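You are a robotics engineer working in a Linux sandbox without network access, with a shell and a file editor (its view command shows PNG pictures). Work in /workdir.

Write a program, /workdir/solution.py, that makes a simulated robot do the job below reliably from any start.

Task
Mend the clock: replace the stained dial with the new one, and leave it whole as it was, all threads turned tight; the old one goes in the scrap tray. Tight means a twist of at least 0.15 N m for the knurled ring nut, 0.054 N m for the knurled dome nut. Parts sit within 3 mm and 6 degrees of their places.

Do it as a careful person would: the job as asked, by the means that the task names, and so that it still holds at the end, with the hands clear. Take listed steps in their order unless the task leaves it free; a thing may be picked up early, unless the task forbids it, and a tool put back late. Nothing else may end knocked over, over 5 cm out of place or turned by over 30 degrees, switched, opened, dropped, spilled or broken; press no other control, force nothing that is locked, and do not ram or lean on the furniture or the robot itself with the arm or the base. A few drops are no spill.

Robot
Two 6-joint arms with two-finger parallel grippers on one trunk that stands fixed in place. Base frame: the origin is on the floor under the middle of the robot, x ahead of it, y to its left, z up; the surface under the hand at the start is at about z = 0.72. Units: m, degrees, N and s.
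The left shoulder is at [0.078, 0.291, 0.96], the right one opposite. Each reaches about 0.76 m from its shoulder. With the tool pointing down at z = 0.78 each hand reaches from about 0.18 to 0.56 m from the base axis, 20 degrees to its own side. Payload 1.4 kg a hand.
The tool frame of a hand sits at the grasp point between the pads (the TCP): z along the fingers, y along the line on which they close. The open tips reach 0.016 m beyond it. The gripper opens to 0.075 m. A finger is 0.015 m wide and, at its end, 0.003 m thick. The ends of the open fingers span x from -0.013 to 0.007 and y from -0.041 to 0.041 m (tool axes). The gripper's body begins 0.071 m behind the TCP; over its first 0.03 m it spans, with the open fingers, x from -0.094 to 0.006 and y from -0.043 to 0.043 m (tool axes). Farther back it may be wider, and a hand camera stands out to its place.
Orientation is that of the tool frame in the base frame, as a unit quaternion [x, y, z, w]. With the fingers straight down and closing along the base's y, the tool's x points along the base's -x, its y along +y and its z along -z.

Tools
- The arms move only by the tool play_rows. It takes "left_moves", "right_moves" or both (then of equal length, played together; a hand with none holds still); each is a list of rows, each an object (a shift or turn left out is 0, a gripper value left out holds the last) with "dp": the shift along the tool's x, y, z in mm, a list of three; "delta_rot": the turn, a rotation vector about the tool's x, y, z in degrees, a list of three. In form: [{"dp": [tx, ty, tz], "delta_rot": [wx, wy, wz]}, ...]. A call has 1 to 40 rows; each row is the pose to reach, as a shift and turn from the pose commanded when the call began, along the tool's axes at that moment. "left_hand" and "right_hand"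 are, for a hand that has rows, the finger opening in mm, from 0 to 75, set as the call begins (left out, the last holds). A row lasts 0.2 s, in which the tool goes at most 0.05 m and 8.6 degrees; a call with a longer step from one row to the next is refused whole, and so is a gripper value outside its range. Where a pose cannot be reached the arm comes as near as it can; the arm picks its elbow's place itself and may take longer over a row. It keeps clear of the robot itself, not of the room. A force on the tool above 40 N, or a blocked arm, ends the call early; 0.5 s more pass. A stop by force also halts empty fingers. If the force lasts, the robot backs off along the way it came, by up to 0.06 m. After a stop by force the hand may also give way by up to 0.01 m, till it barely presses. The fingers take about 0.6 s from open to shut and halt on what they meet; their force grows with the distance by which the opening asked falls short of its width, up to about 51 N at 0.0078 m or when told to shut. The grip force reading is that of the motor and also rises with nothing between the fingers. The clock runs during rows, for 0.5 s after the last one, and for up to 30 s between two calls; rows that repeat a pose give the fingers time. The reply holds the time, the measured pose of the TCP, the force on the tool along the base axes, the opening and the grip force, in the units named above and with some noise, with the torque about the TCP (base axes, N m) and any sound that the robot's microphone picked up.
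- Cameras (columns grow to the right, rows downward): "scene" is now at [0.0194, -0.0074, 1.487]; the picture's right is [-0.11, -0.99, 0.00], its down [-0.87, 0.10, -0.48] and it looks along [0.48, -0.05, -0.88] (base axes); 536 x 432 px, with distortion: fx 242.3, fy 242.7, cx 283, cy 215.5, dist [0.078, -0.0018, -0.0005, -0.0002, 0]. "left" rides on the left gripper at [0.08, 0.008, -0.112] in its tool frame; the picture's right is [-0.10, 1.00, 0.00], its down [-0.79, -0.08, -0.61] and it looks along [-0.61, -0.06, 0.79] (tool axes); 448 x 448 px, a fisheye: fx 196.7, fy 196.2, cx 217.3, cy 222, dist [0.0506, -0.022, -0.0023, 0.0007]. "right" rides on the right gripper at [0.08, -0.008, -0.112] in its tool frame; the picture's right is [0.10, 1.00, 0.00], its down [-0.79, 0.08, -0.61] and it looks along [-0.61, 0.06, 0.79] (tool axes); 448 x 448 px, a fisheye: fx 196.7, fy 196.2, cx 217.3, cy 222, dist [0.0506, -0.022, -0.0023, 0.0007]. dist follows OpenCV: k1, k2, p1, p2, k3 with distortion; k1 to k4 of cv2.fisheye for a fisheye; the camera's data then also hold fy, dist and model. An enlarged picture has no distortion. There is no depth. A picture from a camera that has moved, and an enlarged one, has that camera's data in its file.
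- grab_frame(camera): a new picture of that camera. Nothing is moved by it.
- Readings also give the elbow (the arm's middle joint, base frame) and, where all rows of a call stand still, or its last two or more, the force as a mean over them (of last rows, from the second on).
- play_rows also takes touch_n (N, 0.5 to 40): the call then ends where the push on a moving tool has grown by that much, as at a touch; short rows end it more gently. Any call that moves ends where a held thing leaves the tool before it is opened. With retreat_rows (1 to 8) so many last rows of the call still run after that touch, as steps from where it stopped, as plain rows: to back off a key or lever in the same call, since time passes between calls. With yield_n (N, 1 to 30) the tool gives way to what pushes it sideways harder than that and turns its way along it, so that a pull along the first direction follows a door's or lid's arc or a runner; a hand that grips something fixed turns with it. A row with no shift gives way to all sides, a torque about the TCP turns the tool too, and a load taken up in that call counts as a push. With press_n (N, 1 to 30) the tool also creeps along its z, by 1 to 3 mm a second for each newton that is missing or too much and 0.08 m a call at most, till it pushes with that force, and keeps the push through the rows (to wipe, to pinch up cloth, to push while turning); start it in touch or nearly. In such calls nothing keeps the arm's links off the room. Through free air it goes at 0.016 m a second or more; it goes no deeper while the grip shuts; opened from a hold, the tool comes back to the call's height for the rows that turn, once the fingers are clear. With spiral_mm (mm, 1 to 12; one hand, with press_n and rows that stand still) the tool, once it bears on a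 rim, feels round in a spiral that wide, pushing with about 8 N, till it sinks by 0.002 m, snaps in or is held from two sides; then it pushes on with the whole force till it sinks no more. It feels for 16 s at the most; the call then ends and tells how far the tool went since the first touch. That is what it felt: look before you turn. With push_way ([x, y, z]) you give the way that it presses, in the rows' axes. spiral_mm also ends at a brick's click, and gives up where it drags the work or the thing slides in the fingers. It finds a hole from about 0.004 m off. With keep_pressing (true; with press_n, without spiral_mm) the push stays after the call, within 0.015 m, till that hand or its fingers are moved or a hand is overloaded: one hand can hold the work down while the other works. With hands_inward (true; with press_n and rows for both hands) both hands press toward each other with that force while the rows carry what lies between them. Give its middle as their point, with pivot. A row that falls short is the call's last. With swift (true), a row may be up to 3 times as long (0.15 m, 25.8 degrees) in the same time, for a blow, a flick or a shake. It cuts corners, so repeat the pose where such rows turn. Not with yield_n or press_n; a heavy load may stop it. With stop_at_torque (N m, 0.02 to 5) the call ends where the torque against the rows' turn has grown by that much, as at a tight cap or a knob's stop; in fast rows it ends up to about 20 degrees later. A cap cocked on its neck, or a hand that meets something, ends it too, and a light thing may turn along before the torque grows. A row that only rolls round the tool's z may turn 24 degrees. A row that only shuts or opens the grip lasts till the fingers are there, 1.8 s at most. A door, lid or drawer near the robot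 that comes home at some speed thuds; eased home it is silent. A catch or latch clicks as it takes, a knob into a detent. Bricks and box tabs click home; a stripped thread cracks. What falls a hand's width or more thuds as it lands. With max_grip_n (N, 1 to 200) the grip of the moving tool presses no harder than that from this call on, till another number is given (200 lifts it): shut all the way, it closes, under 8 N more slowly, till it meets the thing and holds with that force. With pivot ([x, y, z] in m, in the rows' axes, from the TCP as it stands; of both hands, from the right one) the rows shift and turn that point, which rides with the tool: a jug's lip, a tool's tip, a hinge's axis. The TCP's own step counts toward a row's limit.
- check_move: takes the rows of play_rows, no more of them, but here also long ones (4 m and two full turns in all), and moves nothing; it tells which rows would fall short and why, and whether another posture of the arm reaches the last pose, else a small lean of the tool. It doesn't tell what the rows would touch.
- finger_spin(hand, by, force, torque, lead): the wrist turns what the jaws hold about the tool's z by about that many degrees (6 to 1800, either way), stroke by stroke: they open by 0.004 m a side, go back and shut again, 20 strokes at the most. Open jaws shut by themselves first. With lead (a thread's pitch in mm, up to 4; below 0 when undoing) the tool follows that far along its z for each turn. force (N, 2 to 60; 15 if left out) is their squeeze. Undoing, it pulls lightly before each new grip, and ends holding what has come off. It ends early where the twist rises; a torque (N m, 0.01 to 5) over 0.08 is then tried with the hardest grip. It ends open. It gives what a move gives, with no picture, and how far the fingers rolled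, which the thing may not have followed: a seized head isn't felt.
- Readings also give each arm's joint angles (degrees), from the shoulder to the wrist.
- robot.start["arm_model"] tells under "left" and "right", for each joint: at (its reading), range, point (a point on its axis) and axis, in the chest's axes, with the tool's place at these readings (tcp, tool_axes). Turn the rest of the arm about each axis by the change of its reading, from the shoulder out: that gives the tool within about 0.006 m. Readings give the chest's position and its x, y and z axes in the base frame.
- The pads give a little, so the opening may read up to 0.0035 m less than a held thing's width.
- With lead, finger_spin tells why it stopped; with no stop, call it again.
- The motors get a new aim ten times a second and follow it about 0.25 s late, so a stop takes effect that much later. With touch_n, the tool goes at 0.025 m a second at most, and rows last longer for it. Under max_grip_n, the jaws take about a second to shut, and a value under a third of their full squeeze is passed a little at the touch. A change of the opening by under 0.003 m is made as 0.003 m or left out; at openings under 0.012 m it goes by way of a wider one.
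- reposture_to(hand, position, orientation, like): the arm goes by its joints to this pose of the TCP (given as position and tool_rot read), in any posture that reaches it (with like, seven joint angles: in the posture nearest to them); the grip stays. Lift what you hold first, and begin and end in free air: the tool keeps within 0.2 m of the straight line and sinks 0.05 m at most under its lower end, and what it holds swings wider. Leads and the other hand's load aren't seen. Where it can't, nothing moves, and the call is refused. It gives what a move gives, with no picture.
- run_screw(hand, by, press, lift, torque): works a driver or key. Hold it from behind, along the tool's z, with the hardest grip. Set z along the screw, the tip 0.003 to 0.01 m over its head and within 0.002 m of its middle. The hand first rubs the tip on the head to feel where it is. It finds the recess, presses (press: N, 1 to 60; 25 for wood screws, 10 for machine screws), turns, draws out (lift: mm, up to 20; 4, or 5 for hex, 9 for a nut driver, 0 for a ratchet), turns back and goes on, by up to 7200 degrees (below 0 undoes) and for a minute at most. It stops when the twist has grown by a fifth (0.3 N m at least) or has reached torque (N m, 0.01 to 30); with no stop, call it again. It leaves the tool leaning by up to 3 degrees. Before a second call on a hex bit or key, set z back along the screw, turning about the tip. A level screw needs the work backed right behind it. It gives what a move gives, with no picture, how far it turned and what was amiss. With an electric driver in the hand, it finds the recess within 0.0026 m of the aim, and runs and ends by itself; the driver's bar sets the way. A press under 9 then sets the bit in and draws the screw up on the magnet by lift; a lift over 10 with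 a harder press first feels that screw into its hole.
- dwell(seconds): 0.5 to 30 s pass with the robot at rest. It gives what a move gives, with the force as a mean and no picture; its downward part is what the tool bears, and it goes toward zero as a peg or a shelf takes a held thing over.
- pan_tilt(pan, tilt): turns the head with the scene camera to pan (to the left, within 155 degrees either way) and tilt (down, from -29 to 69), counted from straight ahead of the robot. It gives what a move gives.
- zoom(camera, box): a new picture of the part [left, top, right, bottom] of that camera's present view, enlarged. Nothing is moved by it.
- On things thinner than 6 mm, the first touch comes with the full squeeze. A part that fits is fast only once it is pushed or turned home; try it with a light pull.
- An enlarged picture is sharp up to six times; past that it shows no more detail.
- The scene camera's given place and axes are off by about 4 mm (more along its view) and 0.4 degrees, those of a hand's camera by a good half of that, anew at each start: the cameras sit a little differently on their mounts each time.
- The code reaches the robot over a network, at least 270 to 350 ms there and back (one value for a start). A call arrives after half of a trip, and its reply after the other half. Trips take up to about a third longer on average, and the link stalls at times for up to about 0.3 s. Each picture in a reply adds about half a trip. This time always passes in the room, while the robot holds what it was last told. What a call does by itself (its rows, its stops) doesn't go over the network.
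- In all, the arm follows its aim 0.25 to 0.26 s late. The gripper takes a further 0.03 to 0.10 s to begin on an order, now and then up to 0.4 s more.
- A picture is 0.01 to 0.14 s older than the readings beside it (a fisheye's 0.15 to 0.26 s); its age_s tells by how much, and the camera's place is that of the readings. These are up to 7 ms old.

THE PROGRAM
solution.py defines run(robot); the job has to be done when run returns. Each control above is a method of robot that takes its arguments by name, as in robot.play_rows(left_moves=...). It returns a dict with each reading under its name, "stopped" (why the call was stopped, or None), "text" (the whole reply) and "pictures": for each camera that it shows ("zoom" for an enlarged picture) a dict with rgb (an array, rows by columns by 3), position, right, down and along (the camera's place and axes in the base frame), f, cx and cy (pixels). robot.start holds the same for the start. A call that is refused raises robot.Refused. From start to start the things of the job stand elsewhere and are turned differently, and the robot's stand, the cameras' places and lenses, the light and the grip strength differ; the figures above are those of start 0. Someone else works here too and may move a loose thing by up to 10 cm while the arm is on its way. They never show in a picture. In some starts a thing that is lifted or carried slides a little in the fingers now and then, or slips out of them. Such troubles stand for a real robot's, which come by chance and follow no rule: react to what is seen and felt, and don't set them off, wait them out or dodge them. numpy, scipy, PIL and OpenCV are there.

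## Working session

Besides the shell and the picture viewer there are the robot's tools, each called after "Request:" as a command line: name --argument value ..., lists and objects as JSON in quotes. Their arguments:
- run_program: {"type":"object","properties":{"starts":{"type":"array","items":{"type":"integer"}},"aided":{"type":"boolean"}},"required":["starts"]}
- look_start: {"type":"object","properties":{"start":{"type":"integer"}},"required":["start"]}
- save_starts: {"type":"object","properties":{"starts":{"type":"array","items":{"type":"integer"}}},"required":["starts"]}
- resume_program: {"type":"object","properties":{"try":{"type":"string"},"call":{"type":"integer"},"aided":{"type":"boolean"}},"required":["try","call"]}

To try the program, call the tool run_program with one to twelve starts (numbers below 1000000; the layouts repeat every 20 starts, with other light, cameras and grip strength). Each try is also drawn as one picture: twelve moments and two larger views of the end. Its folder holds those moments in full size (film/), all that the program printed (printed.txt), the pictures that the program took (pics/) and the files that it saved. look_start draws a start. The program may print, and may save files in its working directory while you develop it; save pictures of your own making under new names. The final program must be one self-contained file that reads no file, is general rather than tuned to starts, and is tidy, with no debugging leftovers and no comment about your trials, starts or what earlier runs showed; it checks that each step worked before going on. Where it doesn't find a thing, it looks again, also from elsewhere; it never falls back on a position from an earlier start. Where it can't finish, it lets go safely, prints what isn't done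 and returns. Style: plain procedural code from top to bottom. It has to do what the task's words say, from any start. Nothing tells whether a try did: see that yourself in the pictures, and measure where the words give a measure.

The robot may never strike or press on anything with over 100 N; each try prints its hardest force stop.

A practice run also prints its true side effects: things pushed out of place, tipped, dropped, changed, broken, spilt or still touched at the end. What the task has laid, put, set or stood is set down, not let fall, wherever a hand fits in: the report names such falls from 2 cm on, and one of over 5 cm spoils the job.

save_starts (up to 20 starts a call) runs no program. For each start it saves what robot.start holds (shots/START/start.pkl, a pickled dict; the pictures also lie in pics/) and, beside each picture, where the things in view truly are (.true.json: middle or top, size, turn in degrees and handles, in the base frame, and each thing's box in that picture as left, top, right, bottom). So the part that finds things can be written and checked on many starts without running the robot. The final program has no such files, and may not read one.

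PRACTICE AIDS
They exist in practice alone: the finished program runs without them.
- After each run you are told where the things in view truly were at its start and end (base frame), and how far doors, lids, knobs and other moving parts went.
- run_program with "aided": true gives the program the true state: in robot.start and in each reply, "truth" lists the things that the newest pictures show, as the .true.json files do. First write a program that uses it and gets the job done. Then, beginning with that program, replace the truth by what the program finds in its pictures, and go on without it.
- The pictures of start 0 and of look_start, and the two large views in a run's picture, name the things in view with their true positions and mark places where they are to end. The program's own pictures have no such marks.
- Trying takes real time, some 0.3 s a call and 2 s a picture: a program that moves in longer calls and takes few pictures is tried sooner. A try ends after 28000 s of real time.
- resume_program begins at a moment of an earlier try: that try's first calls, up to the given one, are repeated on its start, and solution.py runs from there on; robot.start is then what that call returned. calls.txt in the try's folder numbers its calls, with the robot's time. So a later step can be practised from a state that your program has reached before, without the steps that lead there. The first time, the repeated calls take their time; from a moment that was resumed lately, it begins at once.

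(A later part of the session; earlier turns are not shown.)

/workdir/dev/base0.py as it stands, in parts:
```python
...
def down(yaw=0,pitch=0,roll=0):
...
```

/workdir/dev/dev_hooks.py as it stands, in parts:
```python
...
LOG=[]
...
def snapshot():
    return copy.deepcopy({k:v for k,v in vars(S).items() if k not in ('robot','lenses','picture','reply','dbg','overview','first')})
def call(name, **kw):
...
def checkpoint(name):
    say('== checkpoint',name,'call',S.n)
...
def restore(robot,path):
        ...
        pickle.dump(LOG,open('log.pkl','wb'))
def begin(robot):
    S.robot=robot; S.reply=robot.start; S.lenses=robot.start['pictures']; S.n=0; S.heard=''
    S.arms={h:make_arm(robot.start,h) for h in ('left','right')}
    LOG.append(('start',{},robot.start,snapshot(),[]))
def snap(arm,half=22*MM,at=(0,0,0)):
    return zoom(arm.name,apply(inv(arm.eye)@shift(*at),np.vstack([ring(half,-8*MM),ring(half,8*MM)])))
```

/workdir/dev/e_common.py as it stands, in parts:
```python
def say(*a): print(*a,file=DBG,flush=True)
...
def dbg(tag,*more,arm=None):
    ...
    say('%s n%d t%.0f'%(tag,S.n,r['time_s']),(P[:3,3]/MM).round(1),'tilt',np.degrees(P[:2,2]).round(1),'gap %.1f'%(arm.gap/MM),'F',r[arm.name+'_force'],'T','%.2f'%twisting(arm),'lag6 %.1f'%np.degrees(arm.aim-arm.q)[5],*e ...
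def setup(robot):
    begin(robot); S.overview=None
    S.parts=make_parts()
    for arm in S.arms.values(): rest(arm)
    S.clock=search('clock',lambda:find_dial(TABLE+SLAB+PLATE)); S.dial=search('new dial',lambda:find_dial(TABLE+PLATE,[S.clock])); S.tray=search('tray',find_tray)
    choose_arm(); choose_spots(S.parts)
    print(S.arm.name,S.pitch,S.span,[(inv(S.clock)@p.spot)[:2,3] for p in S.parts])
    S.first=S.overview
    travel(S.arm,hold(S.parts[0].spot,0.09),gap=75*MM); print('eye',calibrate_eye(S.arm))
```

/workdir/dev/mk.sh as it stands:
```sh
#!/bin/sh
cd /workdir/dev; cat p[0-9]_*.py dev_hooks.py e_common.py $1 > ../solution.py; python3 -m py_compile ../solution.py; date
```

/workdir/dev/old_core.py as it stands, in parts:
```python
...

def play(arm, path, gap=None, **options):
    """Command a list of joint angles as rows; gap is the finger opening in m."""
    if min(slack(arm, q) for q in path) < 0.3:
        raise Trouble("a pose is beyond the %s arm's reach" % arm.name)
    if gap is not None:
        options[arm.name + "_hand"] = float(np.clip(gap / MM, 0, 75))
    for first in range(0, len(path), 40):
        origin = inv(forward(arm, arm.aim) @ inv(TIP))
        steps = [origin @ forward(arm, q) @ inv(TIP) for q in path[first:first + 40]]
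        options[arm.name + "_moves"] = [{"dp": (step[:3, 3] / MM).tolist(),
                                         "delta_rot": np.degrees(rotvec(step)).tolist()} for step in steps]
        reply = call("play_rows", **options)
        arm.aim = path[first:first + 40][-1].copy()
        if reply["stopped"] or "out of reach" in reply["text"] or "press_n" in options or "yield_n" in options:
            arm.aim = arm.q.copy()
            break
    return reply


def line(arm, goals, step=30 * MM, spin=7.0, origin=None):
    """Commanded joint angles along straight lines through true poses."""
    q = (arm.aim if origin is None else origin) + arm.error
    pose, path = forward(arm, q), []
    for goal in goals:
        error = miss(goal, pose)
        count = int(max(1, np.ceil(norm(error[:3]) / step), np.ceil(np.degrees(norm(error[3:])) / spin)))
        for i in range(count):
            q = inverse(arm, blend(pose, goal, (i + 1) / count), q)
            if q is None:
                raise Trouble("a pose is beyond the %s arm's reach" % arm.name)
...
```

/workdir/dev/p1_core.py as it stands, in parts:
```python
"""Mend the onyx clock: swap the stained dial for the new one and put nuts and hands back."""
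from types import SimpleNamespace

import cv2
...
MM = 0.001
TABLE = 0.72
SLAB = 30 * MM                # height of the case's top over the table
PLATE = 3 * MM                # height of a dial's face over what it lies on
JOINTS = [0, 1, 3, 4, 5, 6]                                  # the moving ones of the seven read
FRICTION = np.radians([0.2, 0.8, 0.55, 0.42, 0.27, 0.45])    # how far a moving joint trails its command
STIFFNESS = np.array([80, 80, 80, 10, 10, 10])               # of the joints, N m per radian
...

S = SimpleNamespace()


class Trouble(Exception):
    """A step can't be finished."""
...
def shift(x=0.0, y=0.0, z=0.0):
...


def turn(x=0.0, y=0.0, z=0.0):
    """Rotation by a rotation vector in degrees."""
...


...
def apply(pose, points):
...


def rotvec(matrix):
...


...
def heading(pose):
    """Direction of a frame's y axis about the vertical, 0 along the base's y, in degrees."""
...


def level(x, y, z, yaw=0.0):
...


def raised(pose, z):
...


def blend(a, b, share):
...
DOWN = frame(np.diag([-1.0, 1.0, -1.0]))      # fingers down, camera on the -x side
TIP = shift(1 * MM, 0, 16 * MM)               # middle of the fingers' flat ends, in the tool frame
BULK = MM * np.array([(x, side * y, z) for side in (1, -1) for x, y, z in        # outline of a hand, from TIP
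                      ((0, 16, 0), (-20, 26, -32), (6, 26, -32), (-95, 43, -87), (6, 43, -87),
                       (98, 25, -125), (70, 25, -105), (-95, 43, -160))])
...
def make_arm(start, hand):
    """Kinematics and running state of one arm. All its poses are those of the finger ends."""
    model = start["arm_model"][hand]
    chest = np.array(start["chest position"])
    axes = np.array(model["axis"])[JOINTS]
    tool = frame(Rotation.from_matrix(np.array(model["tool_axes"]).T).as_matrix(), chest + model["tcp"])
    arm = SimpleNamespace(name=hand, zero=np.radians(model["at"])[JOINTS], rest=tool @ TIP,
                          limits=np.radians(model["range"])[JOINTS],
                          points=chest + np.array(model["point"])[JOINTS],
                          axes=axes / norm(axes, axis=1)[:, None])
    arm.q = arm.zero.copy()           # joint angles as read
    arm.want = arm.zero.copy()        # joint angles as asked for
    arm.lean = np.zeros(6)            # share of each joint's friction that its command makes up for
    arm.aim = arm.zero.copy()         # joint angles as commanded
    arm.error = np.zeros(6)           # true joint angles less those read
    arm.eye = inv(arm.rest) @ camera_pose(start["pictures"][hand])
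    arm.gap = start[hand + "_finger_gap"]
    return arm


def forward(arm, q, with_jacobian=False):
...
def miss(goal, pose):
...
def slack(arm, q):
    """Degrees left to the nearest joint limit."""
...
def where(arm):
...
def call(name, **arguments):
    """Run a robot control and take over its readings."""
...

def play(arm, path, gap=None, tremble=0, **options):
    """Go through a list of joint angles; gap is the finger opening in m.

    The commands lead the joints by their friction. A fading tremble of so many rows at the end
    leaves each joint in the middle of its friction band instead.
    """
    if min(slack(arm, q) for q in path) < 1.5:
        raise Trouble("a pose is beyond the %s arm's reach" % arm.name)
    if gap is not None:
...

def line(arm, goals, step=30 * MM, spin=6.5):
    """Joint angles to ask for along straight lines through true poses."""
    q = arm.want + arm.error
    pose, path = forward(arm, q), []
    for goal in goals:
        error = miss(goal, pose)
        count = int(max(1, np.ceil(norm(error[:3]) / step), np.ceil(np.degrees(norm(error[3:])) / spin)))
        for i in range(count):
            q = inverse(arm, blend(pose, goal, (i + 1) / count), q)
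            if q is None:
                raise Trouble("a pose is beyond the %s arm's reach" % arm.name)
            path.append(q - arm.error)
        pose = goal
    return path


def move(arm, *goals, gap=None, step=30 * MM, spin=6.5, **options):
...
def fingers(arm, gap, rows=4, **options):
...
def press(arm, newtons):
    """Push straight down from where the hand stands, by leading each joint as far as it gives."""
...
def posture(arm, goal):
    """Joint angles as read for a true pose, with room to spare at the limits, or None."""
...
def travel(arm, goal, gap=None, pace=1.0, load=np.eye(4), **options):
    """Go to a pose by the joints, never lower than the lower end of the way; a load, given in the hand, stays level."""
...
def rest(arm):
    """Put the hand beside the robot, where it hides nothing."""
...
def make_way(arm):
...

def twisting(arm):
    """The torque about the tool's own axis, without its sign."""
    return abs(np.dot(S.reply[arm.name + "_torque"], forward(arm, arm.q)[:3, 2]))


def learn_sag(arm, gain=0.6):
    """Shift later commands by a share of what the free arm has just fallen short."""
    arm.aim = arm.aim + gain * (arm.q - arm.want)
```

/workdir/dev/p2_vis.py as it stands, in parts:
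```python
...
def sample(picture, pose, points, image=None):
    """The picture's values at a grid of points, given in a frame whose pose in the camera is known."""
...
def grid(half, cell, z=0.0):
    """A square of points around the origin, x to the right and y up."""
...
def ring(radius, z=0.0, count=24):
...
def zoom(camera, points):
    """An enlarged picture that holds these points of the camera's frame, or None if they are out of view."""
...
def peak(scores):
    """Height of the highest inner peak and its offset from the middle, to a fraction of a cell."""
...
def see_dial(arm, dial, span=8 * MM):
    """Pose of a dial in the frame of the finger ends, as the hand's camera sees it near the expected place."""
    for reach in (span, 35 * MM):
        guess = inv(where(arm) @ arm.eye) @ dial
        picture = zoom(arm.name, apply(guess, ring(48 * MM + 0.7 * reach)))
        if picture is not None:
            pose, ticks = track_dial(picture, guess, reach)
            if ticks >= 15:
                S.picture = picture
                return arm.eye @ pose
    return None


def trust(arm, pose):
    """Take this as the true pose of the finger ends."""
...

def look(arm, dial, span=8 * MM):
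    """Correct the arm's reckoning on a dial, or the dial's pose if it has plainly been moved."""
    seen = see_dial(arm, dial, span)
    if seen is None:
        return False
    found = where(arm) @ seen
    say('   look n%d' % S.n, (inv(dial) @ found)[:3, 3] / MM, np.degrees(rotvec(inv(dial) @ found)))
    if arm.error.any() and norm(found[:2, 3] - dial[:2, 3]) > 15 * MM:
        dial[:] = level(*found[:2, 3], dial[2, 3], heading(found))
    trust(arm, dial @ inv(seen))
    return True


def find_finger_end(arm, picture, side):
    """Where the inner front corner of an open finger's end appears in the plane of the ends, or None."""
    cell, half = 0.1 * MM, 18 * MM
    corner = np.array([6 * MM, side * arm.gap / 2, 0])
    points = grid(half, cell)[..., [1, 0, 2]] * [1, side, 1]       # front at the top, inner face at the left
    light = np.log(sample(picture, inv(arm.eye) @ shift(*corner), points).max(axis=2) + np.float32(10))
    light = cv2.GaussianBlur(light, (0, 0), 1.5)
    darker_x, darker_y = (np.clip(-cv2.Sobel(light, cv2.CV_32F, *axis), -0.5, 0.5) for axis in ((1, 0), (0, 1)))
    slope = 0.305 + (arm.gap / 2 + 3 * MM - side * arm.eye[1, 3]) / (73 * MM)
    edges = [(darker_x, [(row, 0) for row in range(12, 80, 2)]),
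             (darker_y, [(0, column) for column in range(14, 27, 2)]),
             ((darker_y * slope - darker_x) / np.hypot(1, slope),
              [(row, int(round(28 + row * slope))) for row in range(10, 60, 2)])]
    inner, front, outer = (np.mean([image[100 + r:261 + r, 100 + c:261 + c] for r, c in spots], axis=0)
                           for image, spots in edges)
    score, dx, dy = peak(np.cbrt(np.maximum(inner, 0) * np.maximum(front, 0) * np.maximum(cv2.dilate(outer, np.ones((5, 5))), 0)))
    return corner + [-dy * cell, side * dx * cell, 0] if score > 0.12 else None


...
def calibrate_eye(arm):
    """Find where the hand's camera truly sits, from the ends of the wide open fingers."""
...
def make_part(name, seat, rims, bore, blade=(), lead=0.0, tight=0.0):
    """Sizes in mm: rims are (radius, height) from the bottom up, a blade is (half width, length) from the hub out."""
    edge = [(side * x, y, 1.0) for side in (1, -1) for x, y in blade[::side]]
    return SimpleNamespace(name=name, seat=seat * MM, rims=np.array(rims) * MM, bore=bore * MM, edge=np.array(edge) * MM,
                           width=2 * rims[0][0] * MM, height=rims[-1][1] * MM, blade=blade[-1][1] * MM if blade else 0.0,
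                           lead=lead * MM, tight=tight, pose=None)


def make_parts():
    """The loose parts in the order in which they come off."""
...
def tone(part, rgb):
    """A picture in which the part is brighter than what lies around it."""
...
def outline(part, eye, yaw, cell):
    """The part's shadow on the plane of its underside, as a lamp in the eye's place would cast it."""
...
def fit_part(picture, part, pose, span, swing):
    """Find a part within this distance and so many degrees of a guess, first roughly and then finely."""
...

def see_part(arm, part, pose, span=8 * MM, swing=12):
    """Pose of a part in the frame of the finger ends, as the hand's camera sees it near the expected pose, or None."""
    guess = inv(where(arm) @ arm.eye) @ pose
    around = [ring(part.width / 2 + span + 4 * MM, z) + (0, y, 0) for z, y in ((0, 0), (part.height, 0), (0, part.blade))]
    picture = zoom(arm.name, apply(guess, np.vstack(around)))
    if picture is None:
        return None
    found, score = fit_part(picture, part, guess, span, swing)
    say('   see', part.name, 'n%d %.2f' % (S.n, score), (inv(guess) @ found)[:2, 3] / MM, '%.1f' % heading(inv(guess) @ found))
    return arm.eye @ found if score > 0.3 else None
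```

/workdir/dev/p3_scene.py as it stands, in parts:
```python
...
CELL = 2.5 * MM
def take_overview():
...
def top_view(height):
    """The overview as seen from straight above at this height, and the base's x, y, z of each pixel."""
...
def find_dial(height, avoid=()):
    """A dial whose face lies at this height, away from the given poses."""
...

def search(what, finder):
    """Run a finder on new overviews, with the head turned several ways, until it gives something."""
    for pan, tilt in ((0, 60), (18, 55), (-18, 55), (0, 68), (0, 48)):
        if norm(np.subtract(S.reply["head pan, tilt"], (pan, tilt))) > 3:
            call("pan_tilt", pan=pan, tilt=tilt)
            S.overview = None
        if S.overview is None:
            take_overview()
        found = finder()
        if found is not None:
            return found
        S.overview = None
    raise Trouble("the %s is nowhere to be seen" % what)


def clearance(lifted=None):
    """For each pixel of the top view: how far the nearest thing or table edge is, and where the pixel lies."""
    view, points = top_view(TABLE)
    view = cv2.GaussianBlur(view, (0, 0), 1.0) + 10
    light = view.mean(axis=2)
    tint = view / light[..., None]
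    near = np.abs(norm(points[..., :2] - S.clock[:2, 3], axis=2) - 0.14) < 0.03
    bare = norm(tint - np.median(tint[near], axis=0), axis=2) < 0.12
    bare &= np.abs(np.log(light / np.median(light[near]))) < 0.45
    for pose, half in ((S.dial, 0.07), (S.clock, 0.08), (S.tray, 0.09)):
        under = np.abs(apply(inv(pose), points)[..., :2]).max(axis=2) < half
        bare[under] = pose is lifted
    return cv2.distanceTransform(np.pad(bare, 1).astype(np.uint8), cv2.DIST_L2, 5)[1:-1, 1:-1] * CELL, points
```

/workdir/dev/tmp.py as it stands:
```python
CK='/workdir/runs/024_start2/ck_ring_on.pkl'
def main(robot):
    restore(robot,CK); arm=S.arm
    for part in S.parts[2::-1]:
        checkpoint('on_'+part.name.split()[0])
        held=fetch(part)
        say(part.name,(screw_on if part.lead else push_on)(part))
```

```bash
cd /workdir/dev; mkdir -p old; cp p[0-9]_*.py old/; python3 - <<'E'
import re
def sub(path, old, new, count=1):
    s=open(path).read(); assert old in s, (path, old[:60]); open(path,'w').write(s.replace(old,new,count))
def cut(path, start, end, new):
    s=open(path).read(); i=s.index(start); j=len(s) if end is None else s.index(end,i); open(path,'w').write(s[:i]+new+s[j:])

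# ---- p1
p='p1_core.py'
cut(p,'SHAKE = ','\nS = Simple','')
sub(p,"PLATE = 3 * MM                # height of a dial's face over what it lies on\n","PLATE = 3 * MM                # height of a dial's face over what it lies on\nMOUNTED = TABLE + SLAB + PLATE      # base z of a dial's face on the clock\n")
sub(p,"    arm.gap = start[hand + \"_finger_gap\"]\n","    arm.gap = start[hand + \"_finger_gap\"]\n    arm.held = None                   # pose of a carried thing, from the finger ends\n    arm.refuge = None                 # where to lay that thing if its step fails\n")
cut(p,'def play(','def line(','''def play(arm, path, gap=None, **options):
    """Go through a list of joint angles, with commands that lead the joints by their friction; gap is in m."""
    if min(slack(arm, q) for q in path) < 1.5:
        raise Trouble("a pose is beyond the %s arm's reach" % arm.name)
    if gap is not None:
        options[arm.name + "_hand"] = float(np.clip(gap / MM, 0, 75))
    for first in range(0, len(path), 40):
        origin = inv(forward(arm, arm.aim) @ inv(TIP))
        rows = options[arm.name + "_moves"] = []
        for q in path[first:first + 40]:
            arm.lean = np.clip(arm.lean + (q - arm.want) / np.radians(0.15), -1, 1)
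            arm.want = q
            step = origin @ forward(arm, q + arm.lean * FRICTION) @ inv(TIP)
            rows.append({"dp": (step[:3, 3] / MM).tolist(), "delta_rot": np.degrees(rotvec(step)).tolist()})
        try:
            reply = call("play_rows", **options)
        except S.robot.Refused as refusal:
            arm.want, arm.lean = arm.aim.copy(), np.zeros(6)
            raise Trouble("a move is refused: %s" % refusal) from None
        arm.aim = arm.want + arm.lean * FRICTION
        if reply["stopped"] or "out of reach" in reply["text"]:
            arm.aim, arm.want, arm.lean = arm.q.copy(), arm.q.copy(), np.zeros(6)
            if "torque grew" not in (reply["stopped"] or ""):
                raise Trouble(reply["stopped"] or "a pose is beyond the %s arm's reach" % arm.name)
            break
    return reply


''')
sub(p,'''def twisting(arm):''','''def stand_back():
    """Clear the head's view of the table."""
    make_way(None)
    S.overview = None


def gripping(arm):
    return arm.gap > 1.5 * MM and S.reply[arm.name + "_grip_force"] > 10


def twisting(arm):''')
sub(p,'def learn_sag(arm, gain=0.6):','def learn_sag(arm, gain):')

# ---- p2
p='p2_vis.py'
sub(p,"                S.picture = picture\n","")
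cut(p,'def look(arm','def find_finger_end','''def look(arm, dial, span=8 * MM):
    """Correct the arm's reckoning on a dial that should be about this near to where it is expected."""
    seen = see_dial(arm, dial, span)
    if seen is None:
        raise Trouble("the dial is out of sight")
    say('   look n%d' % S.n, (inv(dial) @ where(arm) @ seen)[:3, 3] / MM, np.degrees(rotvec(inv(dial) @ where(arm) @ seen)))
    if norm(miss(dial, where(arm) @ seen)[:2]) > span + 8 * MM:
        raise Trouble("the dial has been moved")
    trust(arm, dial @ inv(seen))


''')
sub(p,"lead=lead * MM, tight=tight, pose=None)","lead=lead * MM, tight=tight, spot=None, pose=None, handled=False, started=False)")
sub(p,'''def see_part(''','''def likeness(picture, part, pose):
    """How well a part's shape explains the light and dark around a pose in the camera, up to 1."""
    cell = 0.5 * MM
    shape = outline(part, inv(pose)[:3, 3], 0, cell)
    near = cv2.dilate(shape, np.ones((17, 17))) > 0
    light = tone(part, sample(picture, pose, grid(len(shape) // 2 * cell, cell)))
    return np.corrcoef(shape[near], light[near])[0, 1]


def see_part(''')
sub(p,"'%.1f' % heading(inv(guess) @ found))","'%.1f' % heading(inv(guess) @ found), 'like %.2f' % likeness(picture, part, found))")
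open(p,'a').write('''

# ---------------------------------------------------------------- the bare case from the veins of its onyx

VEINED = 66 * MM              # half the side of the case's flat top


def veins(picture, top, half):
    """The orange veins as seen from above at 1 mm a pixel; top is the pose of the case's top in the camera."""
    rgb = cv2.blur(sample(picture, top, grid(half, MM / 3)).astype(np.float32), (3, 3))[::3, ::3] + 12
    return np.log(rgb[..., 0] / rgb[..., 1])


def match_veins(picture, top, dial, span):
    """Search the learnt veins in the strip that shows beside a held dial; gives a score and the top's pose."""
    points, eye = apply(inv(dial) @ top, grid(VEINED + span, MM)), inv(dial)[:3, 3]
    free = (points[..., :2] @ eye[:2] > 0).astype(np.float32)
    for z in (-PLATE, 9 * MM):
        crossing = eye + (points - eye) * (z - eye[2]) / (points[..., 2:] - eye[2])
        free *= np.abs(crossing[..., :2]).max(axis=2) > 58 * MM
    known = (norm(grid(VEINED, MM), axis=2) > 12 * MM).astype(np.float32)
    view, learnt = veins(picture, top, VEINED + span) * free, S.veins * known
    count, a, aa, b, bb, ab = (cv2.matchTemplate(image, pattern, cv2.TM_CCORR) for image, pattern in (
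        (free, known), (view, known), (view ** 2, known), (free, learnt), (free, learnt ** 2), (view, learnt)))
    count = np.maximum(count, 1)
    spread = np.maximum(aa - a * a / count, 0) * np.maximum(bb - b * b / count, 0)
    score, dx, dy = peak((ab - a * b / count) / np.sqrt(spread + 6))
    return score, top @ shift(dx * MM, -dy * MM)


def look_past_dial(arm, span):
    """Correct the reckoning of an arm that holds a dial over the bare case; tells whether the case was seen."""
    true_top = S.clock @ shift(z=-PLATE)
    top, dial = inv(where(arm) @ arm.eye) @ true_top, inv(arm.eye) @ arm.held
    picture = zoom(arm.name, apply(top, ring(0.1)))
    if picture is None:
        return False
    for reach, rise, swing in ((span, 5 * MM, 1.5), (5 * MM, 1.5 * MM, 0.5)):
        score, top = max((match_veins(picture, top @ level(0, 0, i * rise, j * swing), dial, reach)
                          for i in range(-2, 3) for j in range(-2, 3)), key=lambda found: found[0])
    say('   veins n%d %.2f' % (S.n, score), (inv(true_top) @ where(arm) @ arm.eye @ top)[:3, 3] / MM, '%.1f' % heading(inv(true_top) @ where(arm) @ arm.eye @ top))
    if score > 0.6:
        trust(arm, true_top @ inv(arm.eye @ top))
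    return score > 0.6
''')

# ---- p3
p='p3_scene.py'
cut(p,'def search(','def clearance','''def on_case(point):
    return np.abs(apply(inv(S.clock), point)[:2]).max() < 70 * MM


def find_loose_dial(other):
    """A dial on the table, in the tray or on the case that is not the one at the other pose."""
    dial = find_dial(TABLE + PLATE, [other, S.clock])
    return dial if dial is not None else find_dial(MOUNTED, [other])


def confirm_part(part, point):
    """The pose of a supposed part that seems to lie at this point, if an enlarged picture bears it out."""
    ray = point - S.head[:3, 3]
    high = point + ray * (MOUNTED + part.height / 2 - point[2]) / ray[2]
    guess = inv(S.head) @ (level(*high[:2], MOUNTED) if on_case(high) else level(*point[:2], TABLE))
    picture = zoom("scene", apply(guess, ring(2 * part.blade + 30 * MM)))
    if picture is None:
        return None
    pose, score = fit_part(picture, part, guess, part.blade + 12 * MM, 180)
    say('   confirm', part.name, 'n%d %.2f like %.2f' % (S.n, score, likeness(picture, part, pose)), (S.head @ pose)[:3, 3].round(3), '%.0f' % heading(S.head @ pose))
    return S.head @ pose if score > 0.25 and likeness(picture, part, pose) > 0.7 else None


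def find_part(part):
    """A part that lies on the table or on the clock, away from the shaft and from the other parts."""
    view, points = top_view(TABLE + part.height / 2)
    light = cv2.GaussianBlur(tone(part, view), (0, 0), 1.2)
    around = [np.roll(light, (round(y), round(x)), (0, 1)) for x, y, _ in ring((part.width / 2 + 0.01) / CELL, count=32)]
    worth = light - np.minimum(around[:16], around[16:]).max(axis=0)
    worth[norm(points[..., :2] - S.clock[:2, 3], axis=2) > 0.35] = 0
    taken = [S.clock] + [other.pose for other in S.parts if other.pose is not None and other is not part]
    for _ in range(8):
        point = points.reshape(-1, 3)[worth.argmax()]
        pose = confirm_part(part, point) if worth.max() > 0.12 else None
        if pose is not None and all(norm(pose[:3, 3] - other[:3, 3]) > (0.022 if other is S.clock else 0.014) for other in taken):
            return pose
        worth[norm(points - point, axis=2) < 0.025] = 0
    return None


def turn_head(pan, tilt):
    if norm(np.subtract(S.reply["head pan, tilt"], (pan, tilt))) > 1:
        call("pan_tilt", pan=pan, tilt=tilt)
        S.overview = None
    if S.overview is None:
        take_overview()


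def scan(finder):
    """Run a finder on overviews, with the head turned several ways, until it gives something; else None."""
    for pan, tilt in ((0, 60), (18, 55), (-18, 55), (0, 68), (0, 48)):
        turn_head(pan, tilt)
        found = finder()
        if found is not None:
            return found
    return None


def search(what, finder):
    found = scan(finder)
    if found is None:
        raise Trouble("the %s is nowhere to be seen" % what)
    return found


def find_clock():
    S.clock = search("clock", lambda: find_dial(MOUNTED))
    S.gaze = S.reply["head pan, tilt"]


def learn_veins():
    """Picture the bare case from where the head last measured the clock."""
    turn_head(*S.gaze)
    top = inv(S.head) @ S.clock @ shift(z=-PLATE)
    picture = zoom("scene", apply(top, ring(0.1)))
    if picture is None:
        raise Trouble("the case is out of sight")
    S.veins = veins(picture, top, VEINED)


''')
E
cat > p4_work.py <<'E'


# ---------------------------------------------------------------- reaching, carrying and letting go
# Heights are counted from the face of the dial on the clock.

DEPTH = 2 * MM                # the finger ends stay this far over a gripped part's underside
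SHAFT = 31 * MM               # height of the shaft's tip
ABOVE = 50 * MM               # a height at which the finger ends clear everything on the clock
CARRY = MOUNTED + SHAFT + 14 * MM       # base z at which a thing is carried clear of the shaft


def hold(pose, z, yaw=0.0, pitch=None):
    """Pose of finger ends that straddle the axis of a frame; at yaw 0 the camera is on its -y side."""
    return pose @ level(0, 0, z, 90 + yaw) @ DOWN @ turn(y=-(S.pitch if pitch is None else pitch))


def height(arm):
    return where(arm)[2, 3] - MOUNTED


def choose_arm():
    """The arm, lean of the tool and range of yaw that turn things on the shaft best."""
    arms = sorted(S.arms.values(), key=lambda arm: norm(arm.points[0][:2] - S.clock[:2, 3]))
    for pitch in (0, 4, 8, 12):
        for arm in arms:
            span = [0, 0]
            for end, step in ((0, -6), (1, 6)):
                while abs(span[end]) < 220 and posture(arm, hold(S.clock, ABOVE, span[end] + step, pitch)) is not None:
                    span[end] += step
            if span[1] - span[0] > 180 and span[0] < -12 and span[1] > 12:
                S.arm, S.pitch, S.span = arm, pitch, (span[0] + 6, span[1] - 6)
                return
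    raise Trouble("neither hand reaches the clock")


def crowding(goal):
    """How badly a hand at this pose crowds the case, the tray, the parts on the table and what stands behind."""
    points = apply(goal, BULK)
    over = points[:, 2] - TABLE
    boxes = [(S.clock @ shift(y=-6 * MM), 76 * MM, SLAB + 2 * MM), (S.clock, 15 * MM, 75 * MM)]
    boxes += [(part.pose, 12 * MM + part.blade, part.height + 4 * MM) for part in S.parts
              if part.pose is not None and norm(part.pose[:2, 3] - goal[:2, 3]) > 5 * MM]
    boxes += [(S.tray, 85 * MM, 30 * MM)] if norm(goal[:2, 3] - S.tray[:2, 3]) > 0.08 else []
    cost = 0.0
    for pose, half, top in boxes:
        room = np.abs(apply(inv(pose), points)[:, :2]).max(axis=1) - half
        cost += (np.clip(1 - room / (12 * MM), 0, 3) * (over < top)).max() * 2
    behind = apply(inv(S.clock), points)[:, 1] - 0.4 * over - 0.11
    return cost + max(behind.max(), 0) / 0.04 + 5 * (over[BULK[:, 2] < 0] < 12 * MM).any()


def choose_spot(part, *grips):
    """A bare place near the clock for a part, within reach of the working arm and of each further (arm, grip)."""
    room, points = clearance()
    for other in S.parts:
        for y in (0, other.blade) if other is not part and other.spot is not None else ():
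            taken = norm(points - apply(other.spot, (0, y, 0)), axis=2) - (0 if y else other.width / 2)
            room = np.minimum(room, np.maximum(taken - 0.004, 0))
    local = apply(inv(S.clock), points)
    cost = 0.3 * norm(local[..., :2], axis=2) + 0.15 * norm(points[..., :2] - S.arm.points[0][:2], axis=2)
    cost += (local[..., 1] > 0.05) + 0.3 * np.maximum(0.28 - points[..., 0], 0) - np.minimum(room, 0.05)
    for index in np.argsort(cost, axis=None)[:6000:15]:
        for yaw in (0, 45, -45, 90, -90) if room.flat[index] > 0.028 else ():
            spot = level(*points.reshape(-1, 3)[index], heading(S.clock) + yaw)
            tip = norm(points - apply(spot, (0, part.blade, 0)), axis=2).argmin()
            if room.flat[tip] > 0.018 and crowding(hold(spot, 0)) < 0.1 and all(
                    posture(arm, spot @ shift(0, y, z) @ grip) is not None
                    for arm, grip in ((S.arm, hold(np.eye(4), 0)), *grips) for y, z in ((-0.012, 0), (0.012, 0.09))):
                part.spot = spot
                return
    raise Trouble("there is no room to lay the %s down" % part.name)


def home(arm, goal, dial=None, side=2 * MM, up=1.2 * MM):
    """Hop onto a pose from above until the finger ends are on it; with a dial, as measured on that dial."""
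    for attempt in range(10):
        error = miss(goal, where(arm))
        if attempt or norm(error[:2]) > side or abs(error[2]) > up:
            move(arm, shift(z=7 * MM) @ goal, goal, step=4 * MM)
            learn_sag(arm, 0.4)
        if dial is not None:
            look(arm, dial)
        error = miss(goal, where(arm))
        leeway = 1 + 0.15 * attempt
        if norm(error[:2]) < side * leeway and abs(error[2]) < up * leeway:
            return
    raise Trouble("the %s hand does not get to its place" % arm.name)


def rise(arm):
    """Get clear of everything: with a load straight up, else back along the fingers."""
    pose = where(arm)
    if arm.held is not None:
        back = (0, 0, max(CARRY - (pose @ arm.held)[2, 3], 0))
    else:
        back = pose[:3, 2] / pose[2, 2] * max(CARRY - pose[2, 3], 0)
    if back[2] > 3 * MM:
        move(arm, shift(*back) @ pose, step=9 * MM)


def land(arm, goal):
    """Sink to a pose, and on if need be, until something bears the hand."""
    for depth in range(4, 110, 5):
        before = where(arm)[2, 3]
        move(arm, shift(z=-depth * MM) @ goal, step=3 * MM)
        if where(arm)[2, 3] > before - 2 * MM:
            return


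def release(arm, room):
    fingers(arm, arm.gap + room)
    arm.held = None


def set_down(arm, place):
    """Carry the held thing to a level place and leave it there."""
    goal = place @ inv(arm.held)
    rise(arm)
    travel(arm, shift(z=CARRY - place[2, 3]) @ goal, pace=0.7, load=arm.held)
    move(arm, shift(z=16 * MM) @ goal, step=15 * MM)
    land(arm, goal)
    dbg('down', arm=arm)
    release(arm, 14 * MM)
    move(arm, shift(z=26 * MM) @ goal, step=6 * MM)


def let_go(arm):
    """Lay a carried thing down, or ease off whatever else the fingers grip, and get clear."""
    if arm.held is not None and gripping(arm):
        with suppress(Trouble):
            set_down(arm, arm.refuge)
    if gripping(arm):
        with suppress(Trouble):
            land(arm, where(arm))
    arm.want = arm.q.copy()
    release(arm, 10 * MM)
    rise(arm)


# ---------------------------------------------------------------- taking the parts off

def swing(arm, heights, yaws, wait=0, end=(), **options):
    """Turn the fingers about the shaft between two yaws while their height changes, after so many rows of waiting."""
    count = int(abs(yaws[1] - yaws[0]) / 14) + 1
    goals = [hold(S.clock, np.interp(share, np.linspace(0, 1, len(heights)), heights), np.interp(share, (0, 1), yaws))
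             for share in np.arange(1, count + 1) / count]
    return play(arm, [arm.want] * wait + line(arm, goals + list(end), spin=15), swift=True, **options)


def holding(arm, part):
    return abs(arm.gap - part.width + 1.2 * MM) < 2.2 * MM


def grip_part(arm, part, newtons):
    fingers(arm, 0, 6, max_grip_n=newtons)
    if not holding(arm, part):
        raise Trouble("the %s is not between the fingers" % part.name)


def come_over(yaw=0.0, gap=None):
    """Bring the working hand over the shaft and correct its reckoning there."""
    arm = S.arm
    if S.reckoning is not None:
        arm.error = S.reckoning.copy()
    travel(arm, hold(S.clock, ABOVE + 10 * MM, yaw), gap)
    look(arm, S.clock, 12 * MM if S.reckoning is not None else 30 * MM)
    S.reckoning = arm.error.copy()


def loosen(arm, part, wide):
    """Break a nut loose with the hardest grip and a slow turn."""
    z, first = part.seat + DEPTH, S.span[0]
    for _ in range(5):
        home(arm, hold(S.clock, z, first), S.clock, side=1.2 * MM, up=1 * MM)
        grip_part(arm, part, 200)
        move(arm, hold(S.clock, z, first + 45), spin=3)
        free = holding(arm, part) and twisting(arm) < 0.11
        dbg('loosen', part.name)
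        swing(arm, (z + 6 * MM,), (first + 45, first), wait=3, gap=wide)
        if free:
            return
    raise Trouble("the %s does not loosen" % part.name)


def unscrew(part):
    """Undo a nut in strokes that each pull a little, until it comes up with the fingers."""
    arm, (first, last) = S.arm, S.span
    wide, z = part.width + 8 * MM, part.seat + DEPTH
    come_over(first)
    move(arm, hold(S.clock, ABOVE - 5 * MM, first), gap=wide)
    look(arm, S.clock)
    loosen(arm, part, wide)
    for stroke in range(30):
        home(arm, hold(S.clock, z, first), S.clock if stroke % 3 == 0 else None, up=1.5 * MM)
        before = height(arm)
        swing(arm, (z, z + 7 * MM), (first, last), wait=5, gap=0, max_grip_n=30)
        dbg('turned', stroke, before / MM, part.name)
        if not holding(arm, part):
            raise Trouble("the %s is not between the fingers" % part.name)
        if height(arm) > before + 4.2 * MM:
            move(arm, hold(S.clock, z + 13 * MM, last), step=3 * MM)
            if height(arm) > before + 8 * MM and not lifting_clock(arm):
                return
        z = min(z + part.lead * (last - first) / 360, part.seat + DEPTH + 6 * part.lead)
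        swing(arm, (z + 6 * MM,), (last, first), wait=2, end=[hold(S.clock, z + up * MM, first) for up in (3, 0)], gap=wide)
        learn_sag(arm, 0.4)
    raise Trouble("the %s does not come off" % part.name)


def lifting_clock(arm):
    return S.reply[arm.name + "_force"][2] < -8


def tug(part, limit):
    """Pull on a clock hand, harder by steps up to this force; tells whether it has come free."""
    arm, z = S.arm, part.seat + DEPTH
    come_over(gap=part.width + 10 * MM)
    move(arm, hold(S.clock, ABOVE - 10 * MM))
    look(arm, S.clock)
    home(arm, hold(S.clock, z), S.clock)
    grip_part(arm, part, 200)
    before = height(arm)
    for lift in range(8, 80, 4):
        move(arm, hold(S.clock, z + lift * MM), step=3 * MM)
        dbg('pull', lift, before / MM, 'case')
        if height(arm) > before + 5 * MM and not lifting_clock(arm):
            return True
        if height(arm) > before + 5 * MM or S.reply[arm.name + "_force"][2] < -limit:
            break
    move(arm, hold(S.clock, z), step=4 * MM)
    release(arm, 10 * MM)
    rise(arm)
    return False


def hold_down(arm):
    """Press the shut fingers on the dial beside the shaft, leaning away from it."""
    side = 0 if arm.name == "left" else 180
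    goal = hold(S.clock @ turn(z=side) @ shift(-31 * MM) @ turn(y=-45), 0, side, 0)
    make_way(arm)
    travel(arm, shift(z=70 * MM) @ goal, gap=0)
    look(arm, S.clock, 30 * MM)
    move(arm, shift(z=25 * MM) @ goal)
    look(arm, S.clock)
    home(arm, shift(z=8 * MM) @ goal, S.clock, up=3 * MM)
    land(arm, goal)
    press(arm, 22)
    dbg('holder', 'case', arm=arm)


def pull(part):
    """Pull a clock hand off; if it sits tighter than the clock is heavy, the other hand holds the clock down."""
    if tug(part, 9.5):
        return
    helper = next(arm for arm in S.arms.values() if arm is not S.arm)
    hold_down(helper)
    free = tug(part, 32)
    dbg('holder', 'case', arm=helper)
    move(helper, where(helper), step=3 * MM)
    rise(helper)
    rest(helper)
    if not free:
        raise Trouble("the %s does not come off" % part.name)


def spot_part(arm, part, span, swing):
    """Measure where a part lies, near where it is thought to."""
    guess, part.pose = part.pose, None
    seen = see_part(arm, part, guess, span, swing)
    if seen is None:
        raise Trouble("the %s is not where it was" % part.name)
    found = where(arm) @ seen
    part.pose = level(*found[:2, 3], guess[2, 3], heading(found))


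def park(arm, part):
    set_down(arm, part.spot)
    part.pose = part.spot
    spot_part(arm, part, 15 * MM, 21)
    dbg('parked', part.name, arm=arm)
    rise(arm)


def take_off(part):
    """Get a part onto the table: from the shaft, or from wherever it has fallen."""
    if part.handled:
        stand_back()
        part.pose = scan(lambda: find_part(part))
    part.handled = True
    if part.pose is None:
        make_way(S.arm)
        (unscrew if part.lead else pull)(part)
        S.arm.held, S.arm.refuge = inv(hold(np.eye(4), DEPTH)), part.spot
        park(S.arm, part)
    elif on_case(part.pose[:3, 3]):
        shift_part(part)
E
cat > p5_dial.py <<'E'


# ---------------------------------------------------------------- swapping the dials

WALL = 53 * MM                # from a dial's middle to the middle of its rim
RIM_GRIPS = [hold(turn(z=wall) @ shift(WALL), 5.5 * MM * abs(np.sin(np.radians(pitch))), yaw, pitch)
             for wall in (0, 90, 180, 270) for yaw in (0, 180) for pitch in (0, 12, -12, 24, -24, 36)]


def grip_costs(arm, dial):
    """For each way to take a dial by its rim, how awkward it is at this place; infinite if out of reach."""
    costs = []
    for grip in RIM_GRIPS:
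        ends = [posture(arm, pose @ grip) for pose in (raised(dial, CARRY), dial)]
        if any(q is None for q in ends):
            costs.append(np.inf)
        else:
            stretch = max(0, 50 - np.degrees(ends[0][2])) / 40 + max(0, 14 - min(slack(arm, q) for q in ends)) / 10
            costs.append(crowding(dial @ grip) + stretch + np.degrees(np.arccos(-grip[2, 2])) / 40)
    return np.array(costs)


def best_carry(source, goals):
    """The cheapest (cost, arm, grip, goal) that takes a dial from the source to one of the goals."""
    best = (np.inf, None, None, None)
    for arm in S.arms.values():
        first = grip_costs(arm, source)
        for goal in goals if np.isfinite(first).any() else ():
            costs = first + grip_costs(arm, goal)
            if costs.min() < best[0]:
                best = (costs.min(), arm, RIM_GRIPS[costs.argmin()], goal)
    return best


def choose_stopover(dial, goals):
    """The cost and pose of a bare place at which to lay a dial down, so that another grip brings it to a goal."""
    room, points = clearance(dial)
    worth = np.minimum(room, 0.09) - 0.1 * norm(points[..., :2] - (0.38, 0.15), axis=2)
    worth[apply(inv(S.clock), points)[..., 1] > 0.08] = -1
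    best = (np.inf, None)
    for _ in range(5):
        index = np.unravel_index(worth.argmax(), worth.shape)
        for yaw in range(0, 360, 45) if room[index] > 0.07 else ():
            stop = level(*points[index][:2], TABLE + PLATE, heading(S.clock) + yaw)
            edge = apply(inv(stop), points)[..., :2]
            if room[np.abs(edge).max(axis=2) < 0.056].min() > 0.012:
                cost = best_carry(stop, goals)[0]
                cost += best_carry(dial, [stop])[0] if cost < best[0] else 0
                best = (cost, stop) if cost < best[0] else best
        worth[norm(points - points[index], axis=2) < 0.06] = -1
    return best


def plan_carry(dial, goals):
    """The arm, grip and place of a dial's next carry, and whether that place is a goal and no mere stopover."""
    cost, arm, grip, goal = best_carry(dial, goals)
    if cost > 2:
        detour, stop = choose_stopover(dial, goals)
        say('stopover', cost, detour)
        if detour < cost - 0.5:
            return (*best_carry(dial, [stop])[1:], False)
    if arm is None:
        raise Trouble("no grip reaches the dial")
    say('carry', cost, arm.name, grip[:3, 3], grip[:3, 2])
    return arm, grip, goal, True


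def check_dial(arm):
    """Measure how the dial now sits in the fingers."""
    seen = see_dial(arm, where(arm) @ arm.held) if gripping(arm) else None
    if seen is None:
        raise Trouble("the dial is not in the fingers")
    say('   held n%d' % S.n, (miss(inv(arm.held) @ seen, np.eye(4)) * [1e3, 1e3, 1e3, 57.3, 57.3, 57.3]).round(1))
    arm.held = seen


def take_dial(arm, dial, grip, refuge):
    """Lift a dial by its rim."""
    make_way(arm)
    travel(arm, raised(dial, CARRY) @ grip, gap=22 * MM)
    look(arm, dial, 30 * MM)
    move(arm, shift(z=18 * MM) @ dial @ grip, step=15 * MM)
    look(arm, dial)
    home(arm, shift(z=1 * MM) @ dial @ grip, dial, side=2.5 * MM, up=1.5 * MM)
    fingers(arm, 0, 6, max_grip_n=45)
    dbg('dial gripped', 'stained dial', 'new dial', arm=arm)
    if not gripping(arm):
        raise Trouble("the dial's rim is not between the fingers")
    arm.held, arm.refuge, S.faced = inv(grip), refuge, False
    move(arm, shift(z=14 * MM) @ dial @ grip, step=3 * MM)
    move(arm, raised(dial, CARRY) @ grip, step=8 * MM)
    dbg('dial up', 'stained dial', 'new dial', 'case', arm=arm)
    check_dial(arm)


def scrap_dial():
    """Lift the stained dial off and lay it in the tray."""
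    for _ in range(4):
        stand_back()
        S.tray = search("scrap tray", find_tray)
        if S.faced:
            find_clock()
        old = S.clock if S.faced else search("stained dial", lambda: find_loose_dial(S.dial))
        if np.abs(apply(inv(S.tray), old[:3, 3])[:2]).max() < 30 * MM:
            return learn_veins()
        arm, grip, goal, _ = plan_carry(old, [S.tray @ level(0, 0, PLATE, yaw) for yaw in (0, 90, 180, 270)])
        goal = goal @ shift(*(-0.1 * grip[:2, 3]))
        take_dial(arm, old, grip, goal)
        set_down(arm, goal)
        dbg('dial laid', 'stained dial', arm=arm)
        rise(arm)
    raise Trouble("the stained dial does not get into the tray")


def lower(arm, place, within, wander):
    """Sink the held thing until it is this near to a place; where it catches, hop and try a little to the side."""
    def over():
        return (where(arm) @ arm.held)[2, 3] - place[2, 3]

    def pose(z):
        return shift(z=z) @ aim @ inv(arm.held)

    aim, lowest, caught = place, over(), 0
    while caught < 24:
        move(arm, pose(max(lowest, within + 1 * MM) - 7 * MM), step=2.5 * MM)
        dbg('lower', caught, str((inv(place) @ where(arm) @ arm.held)[:3, 3].round(4) / MM), S.what, arm=arm)
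        if over() < within:
            return
        if over() < lowest - 2.5 * MM:
            lowest = over()
            if caught:
                place, caught = blend(place, aim, 0.7), 0
        else:
            caught += 1
            up = pose(lowest + 4 * MM)
            aim = place @ turn(z=137.5 * caught) @ shift(wander * np.sqrt(caught)) @ turn(z=-137.5 * caught)
            move(arm, up, pose(lowest + 4 * MM), step=4 * MM)
    raise Trouble("the hole does not find the shaft")


def insert_dial(arm):
    """Bring the held dial over the shaft and down onto the case, with the pin in its hole."""
    over = raised(S.clock, CARRY)
    travel(arm, over @ inv(arm.held), pace=0.7, load=arm.held)
    check_dial(arm)
    aside = -(inv(arm.held) @ arm.eye)[:3, 3] * (0.15, 0.15, 0)
    for steps in range(1, 5):
        if look_past_dial(arm, 30 * MM):
            break
        move(arm, over @ shift(*aside * steps) @ shift(z=6 * MM * steps) @ inv(arm.held))
    else:
        raise Trouble("the case is out of sight")
    for _ in range(4):
        home(arm, over @ shift(z=-3 * MM) @ inv(arm.held), side=1.5 * MM, up=2 * MM)
        check_dial(arm)
        look_past_dial(arm, 10 * MM)
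        dbg('hover', 'new dial', 'case', arm=arm)
        if norm(miss(over, where(arm) @ arm.held)[:2]) < 2 * MM:
            break
    lower(arm, S.clock, 2 * MM, 1.3 * MM)
    move(arm, *(S.clock @ level(0, 0, -6 * MM, yaw) @ inv(arm.held) for yaw in (3, -3, 0)), step=1.5 * MM)
    dbg('wiggled', 'new dial', 'case', arm=arm)
    move(arm, S.clock @ inv(arm.held), step=3 * MM)
    release(arm, 14 * MM)
    rise(arm)


def dial_seated():
    """Whether the working hand sees a dial that lies on the case as flat and as low as the old one did."""
    arm = S.arm
    make_way(arm)
    arm.error = S.reckoning.copy()
    travel(arm, hold(S.clock, ABOVE + 10 * MM))
    seen = see_dial(arm, S.clock, 12 * MM)
    if seen is None:
        return False
    off = miss(where(arm) @ seen, S.clock)
    dbg('seated?', 'new dial', str((off * [1e3, 1e3, 1e3, 57.3, 57.3, 57.3]).round(1)))
    return off[2] < 4 * MM and np.degrees(norm(off[3:5])) < 1.4


def fit_dial():
    """Put the new dial on the case, by way of a stopover if no one grip will do."""
    for _ in range(4):
        stand_back()
        dial = search("new dial", lambda: find_loose_dial(S.tray))
        S.dial = S.dial if on_case(dial[:3, 3]) else dial
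        arm, grip, goal, direct = plan_carry(dial, [S.clock])
        take_dial(arm, dial, grip, S.dial if direct else goal)
        if direct:
            insert_dial(arm)
            S.faced = dial_seated()
        else:
            set_down(arm, goal)
            rise(arm)
        if S.faced:
            S.dial = S.clock
            return
    raise Trouble("the new dial does not lie flat on the case")
E
cat > p6_back.py <<'E'


# ---------------------------------------------------------------- putting the parts back

def flush(pitch):
    """Height of the finger ends' middle when their lower edge rests on something."""
    return 6 * MM * abs(np.sin(np.radians(pitch)))


def choose_grip(part):
    """The best arm and grip for a lying part, and whether that grip also serves at the shaft."""
    best = (np.inf,)
    for arm, pitch, yaw in product(S.arms.values(), {S.pitch, 0, 15, 30}, range(-180, 180, 15)):
        if part.blade and 15 < abs(yaw) < 165:
            continue
        serves = arm is S.arm and pitch == S.pitch and (not part.blade or S.span[0] < yaw < S.span[1] and abs(yaw) < 90)
        cost = (0 if serves else 1) + abs(pitch - S.pitch) / 40 + abs(yaw) / (150 if part.blade and serves else 2000)
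        goal = hold(part.pose, 0, yaw, pitch)
        cost += crowding(goal)
        if cost < best[0] and all(posture(arm, raised(goal, z)) is not None for z in (goal[2, 3], CARRY)):
            best = (cost, arm, pitch, yaw, serves)
    if len(best) == 1:
        raise Trouble("no hand reaches the %s" % part.name)
    _, arm, pitch, yaw, serves = best
    say('grip', part.name, '%.2f' % best[0], arm.name, pitch, yaw, serves)
    if not part.blade:
        part.pose, yaw = part.pose @ turn(z=yaw), 0
    return arm, hold(np.eye(4), flush(pitch), yaw, pitch), serves


def fetch(arm, part, grip):
    """Pick a part up with the finger ends flush with its underside, so that its height in the hand is known."""
    make_way(arm)
    travel(arm, raised(part.pose, CARRY) @ grip, gap=part.width + 18 * MM)
    move(arm, shift(z=28 * MM) @ part.pose @ grip, step=15 * MM)
    spot_part(arm, part, 25 * MM, 15)
    aim = np.zeros(3)
    for attempt in range(6):
        goal = part.pose @ shift(*aim) @ grip
        if attempt:
            move(arm, shift(z=9 * MM) @ goal, shift(z=-4 * MM) @ goal, step=3 * MM)
        else:
            land(arm, goal)
        trust(arm, raised(where(arm), goal[2, 3]))
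        spot_part(arm, part, 8 * MM, 6)
        off = (inv(part.pose) @ where(arm))[:3, 3] * (1, 1, 0)
        along, across, _ = off @ grip[:3, :3]
        dbg('landed', part.name, along / MM, across / MM, arm=arm)
        if abs(across) < 2.5 * MM and abs(along) < (1.3 + 0.2 * attempt) * MM:
            break
        aim -= 0.6 * off * (attempt > 0)
    pose, part.pose = part.pose, None
    grip_part(arm, part, 45)
    arm.held, arm.refuge = inv(grip), part.spot
    move(arm, shift(z=20 * MM) @ pose @ grip, step=5 * MM)
    dbg('fetched', part.name, arm=arm)
    rise(arm)


def shift_part(part):
    """Move a part from where it lies badly to a good place on the table."""
    arm, grip, _ = choose_grip(part)
    choose_spot(part, (arm, grip))
    fetch(arm, part, grip)
    park(arm, part)


def check_part(arm, part):
    """Measure how the part now sits in the fingers."""
    seen = see_part(arm, part, where(arm) @ arm.held) if holding(arm, part) else None
    if seen is None:
        raise Trouble("the %s does not sit right in the fingers" % part.name)
    arm.held = seen


def put_on(part, z, yaw, within):
    """Bring the held part over the shaft and down it to this height."""
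    arm, place = S.arm, S.clock @ level(0, 0, z, yaw)
    come_over(yaw + heading(inv(arm.held)) - 90)
    check_part(arm, part)
    home(arm, raised(place, MOUNTED + SHAFT + 4 * MM) @ inv(arm.held), S.clock, side=1.3 * MM, up=2 * MM)
    lower(arm, place, within, 0.6 * MM)


def push_on(part):
    """Slide the held clock hand down its pipe, pointing at 12, and press it home."""
    arm, place = S.arm, S.clock @ shift(z=part.seat)
    S.heard = ""
    put_on(part, part.seat, 0, 2.5 * MM)
    goal, arm.held = place @ inv(arm.held), None
    for higher in (0, 3 * MM):
        if higher and "snap" not in S.heard:
            release(arm, 6 * MM)
            home(arm, shift(z=higher) @ goal, S.clock)
            grip_part(arm, part, 200)
        for newtons in range(8, 32, 5):
            if "snap" not in S.heard:
                press(arm, newtons)
                dbg('press', newtons, part.name)
        move(arm, where(arm), step=4 * MM)
    release(arm, 10 * MM)
    move(arm, hold(S.clock, ABOVE - 10 * MM), step=6 * MM)
    look(arm, S.clock)
    dbg('pushed', part.name)
    if "snap" not in S.heard or not points_at_twelve(part):
        raise Trouble("the %s does not sit right" % part.name)


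def points_at_twelve(part):
    place = S.clock @ shift(z=part.seat)
    seen = see_part(S.arm, part, place, 4 * MM, 21)
    return seen is not None and abs(heading(inv(place) @ where(S.arm) @ seen)) < 4


def turn_in(arm, z, yaws, **options):
    """Turn the fingers slowly about the shaft, and stand still a moment so that the torque reads steadily."""
    count = int(abs(yaws[1] - yaws[0]) / 6.5) + 1
    path = line(arm, [hold(S.clock, z, yaw) for yaw in np.linspace(*yaws, count + 1)[1:]], spin=7)
    return play(arm, path + path[-1:] * 3, **options)


def yaw_of(arm):
    return S.span[0] + (heading(inv(S.clock) @ where(arm)) - 90 - S.span[0] + 60) % 360 - 60


def start_thread(part):
    """Set the held nut on its thread and turn until a light pull no longer lifts it."""
    arm, (first, last) = S.arm, S.span
    z = part.seat + 6 * part.lead
    for _ in range(6):
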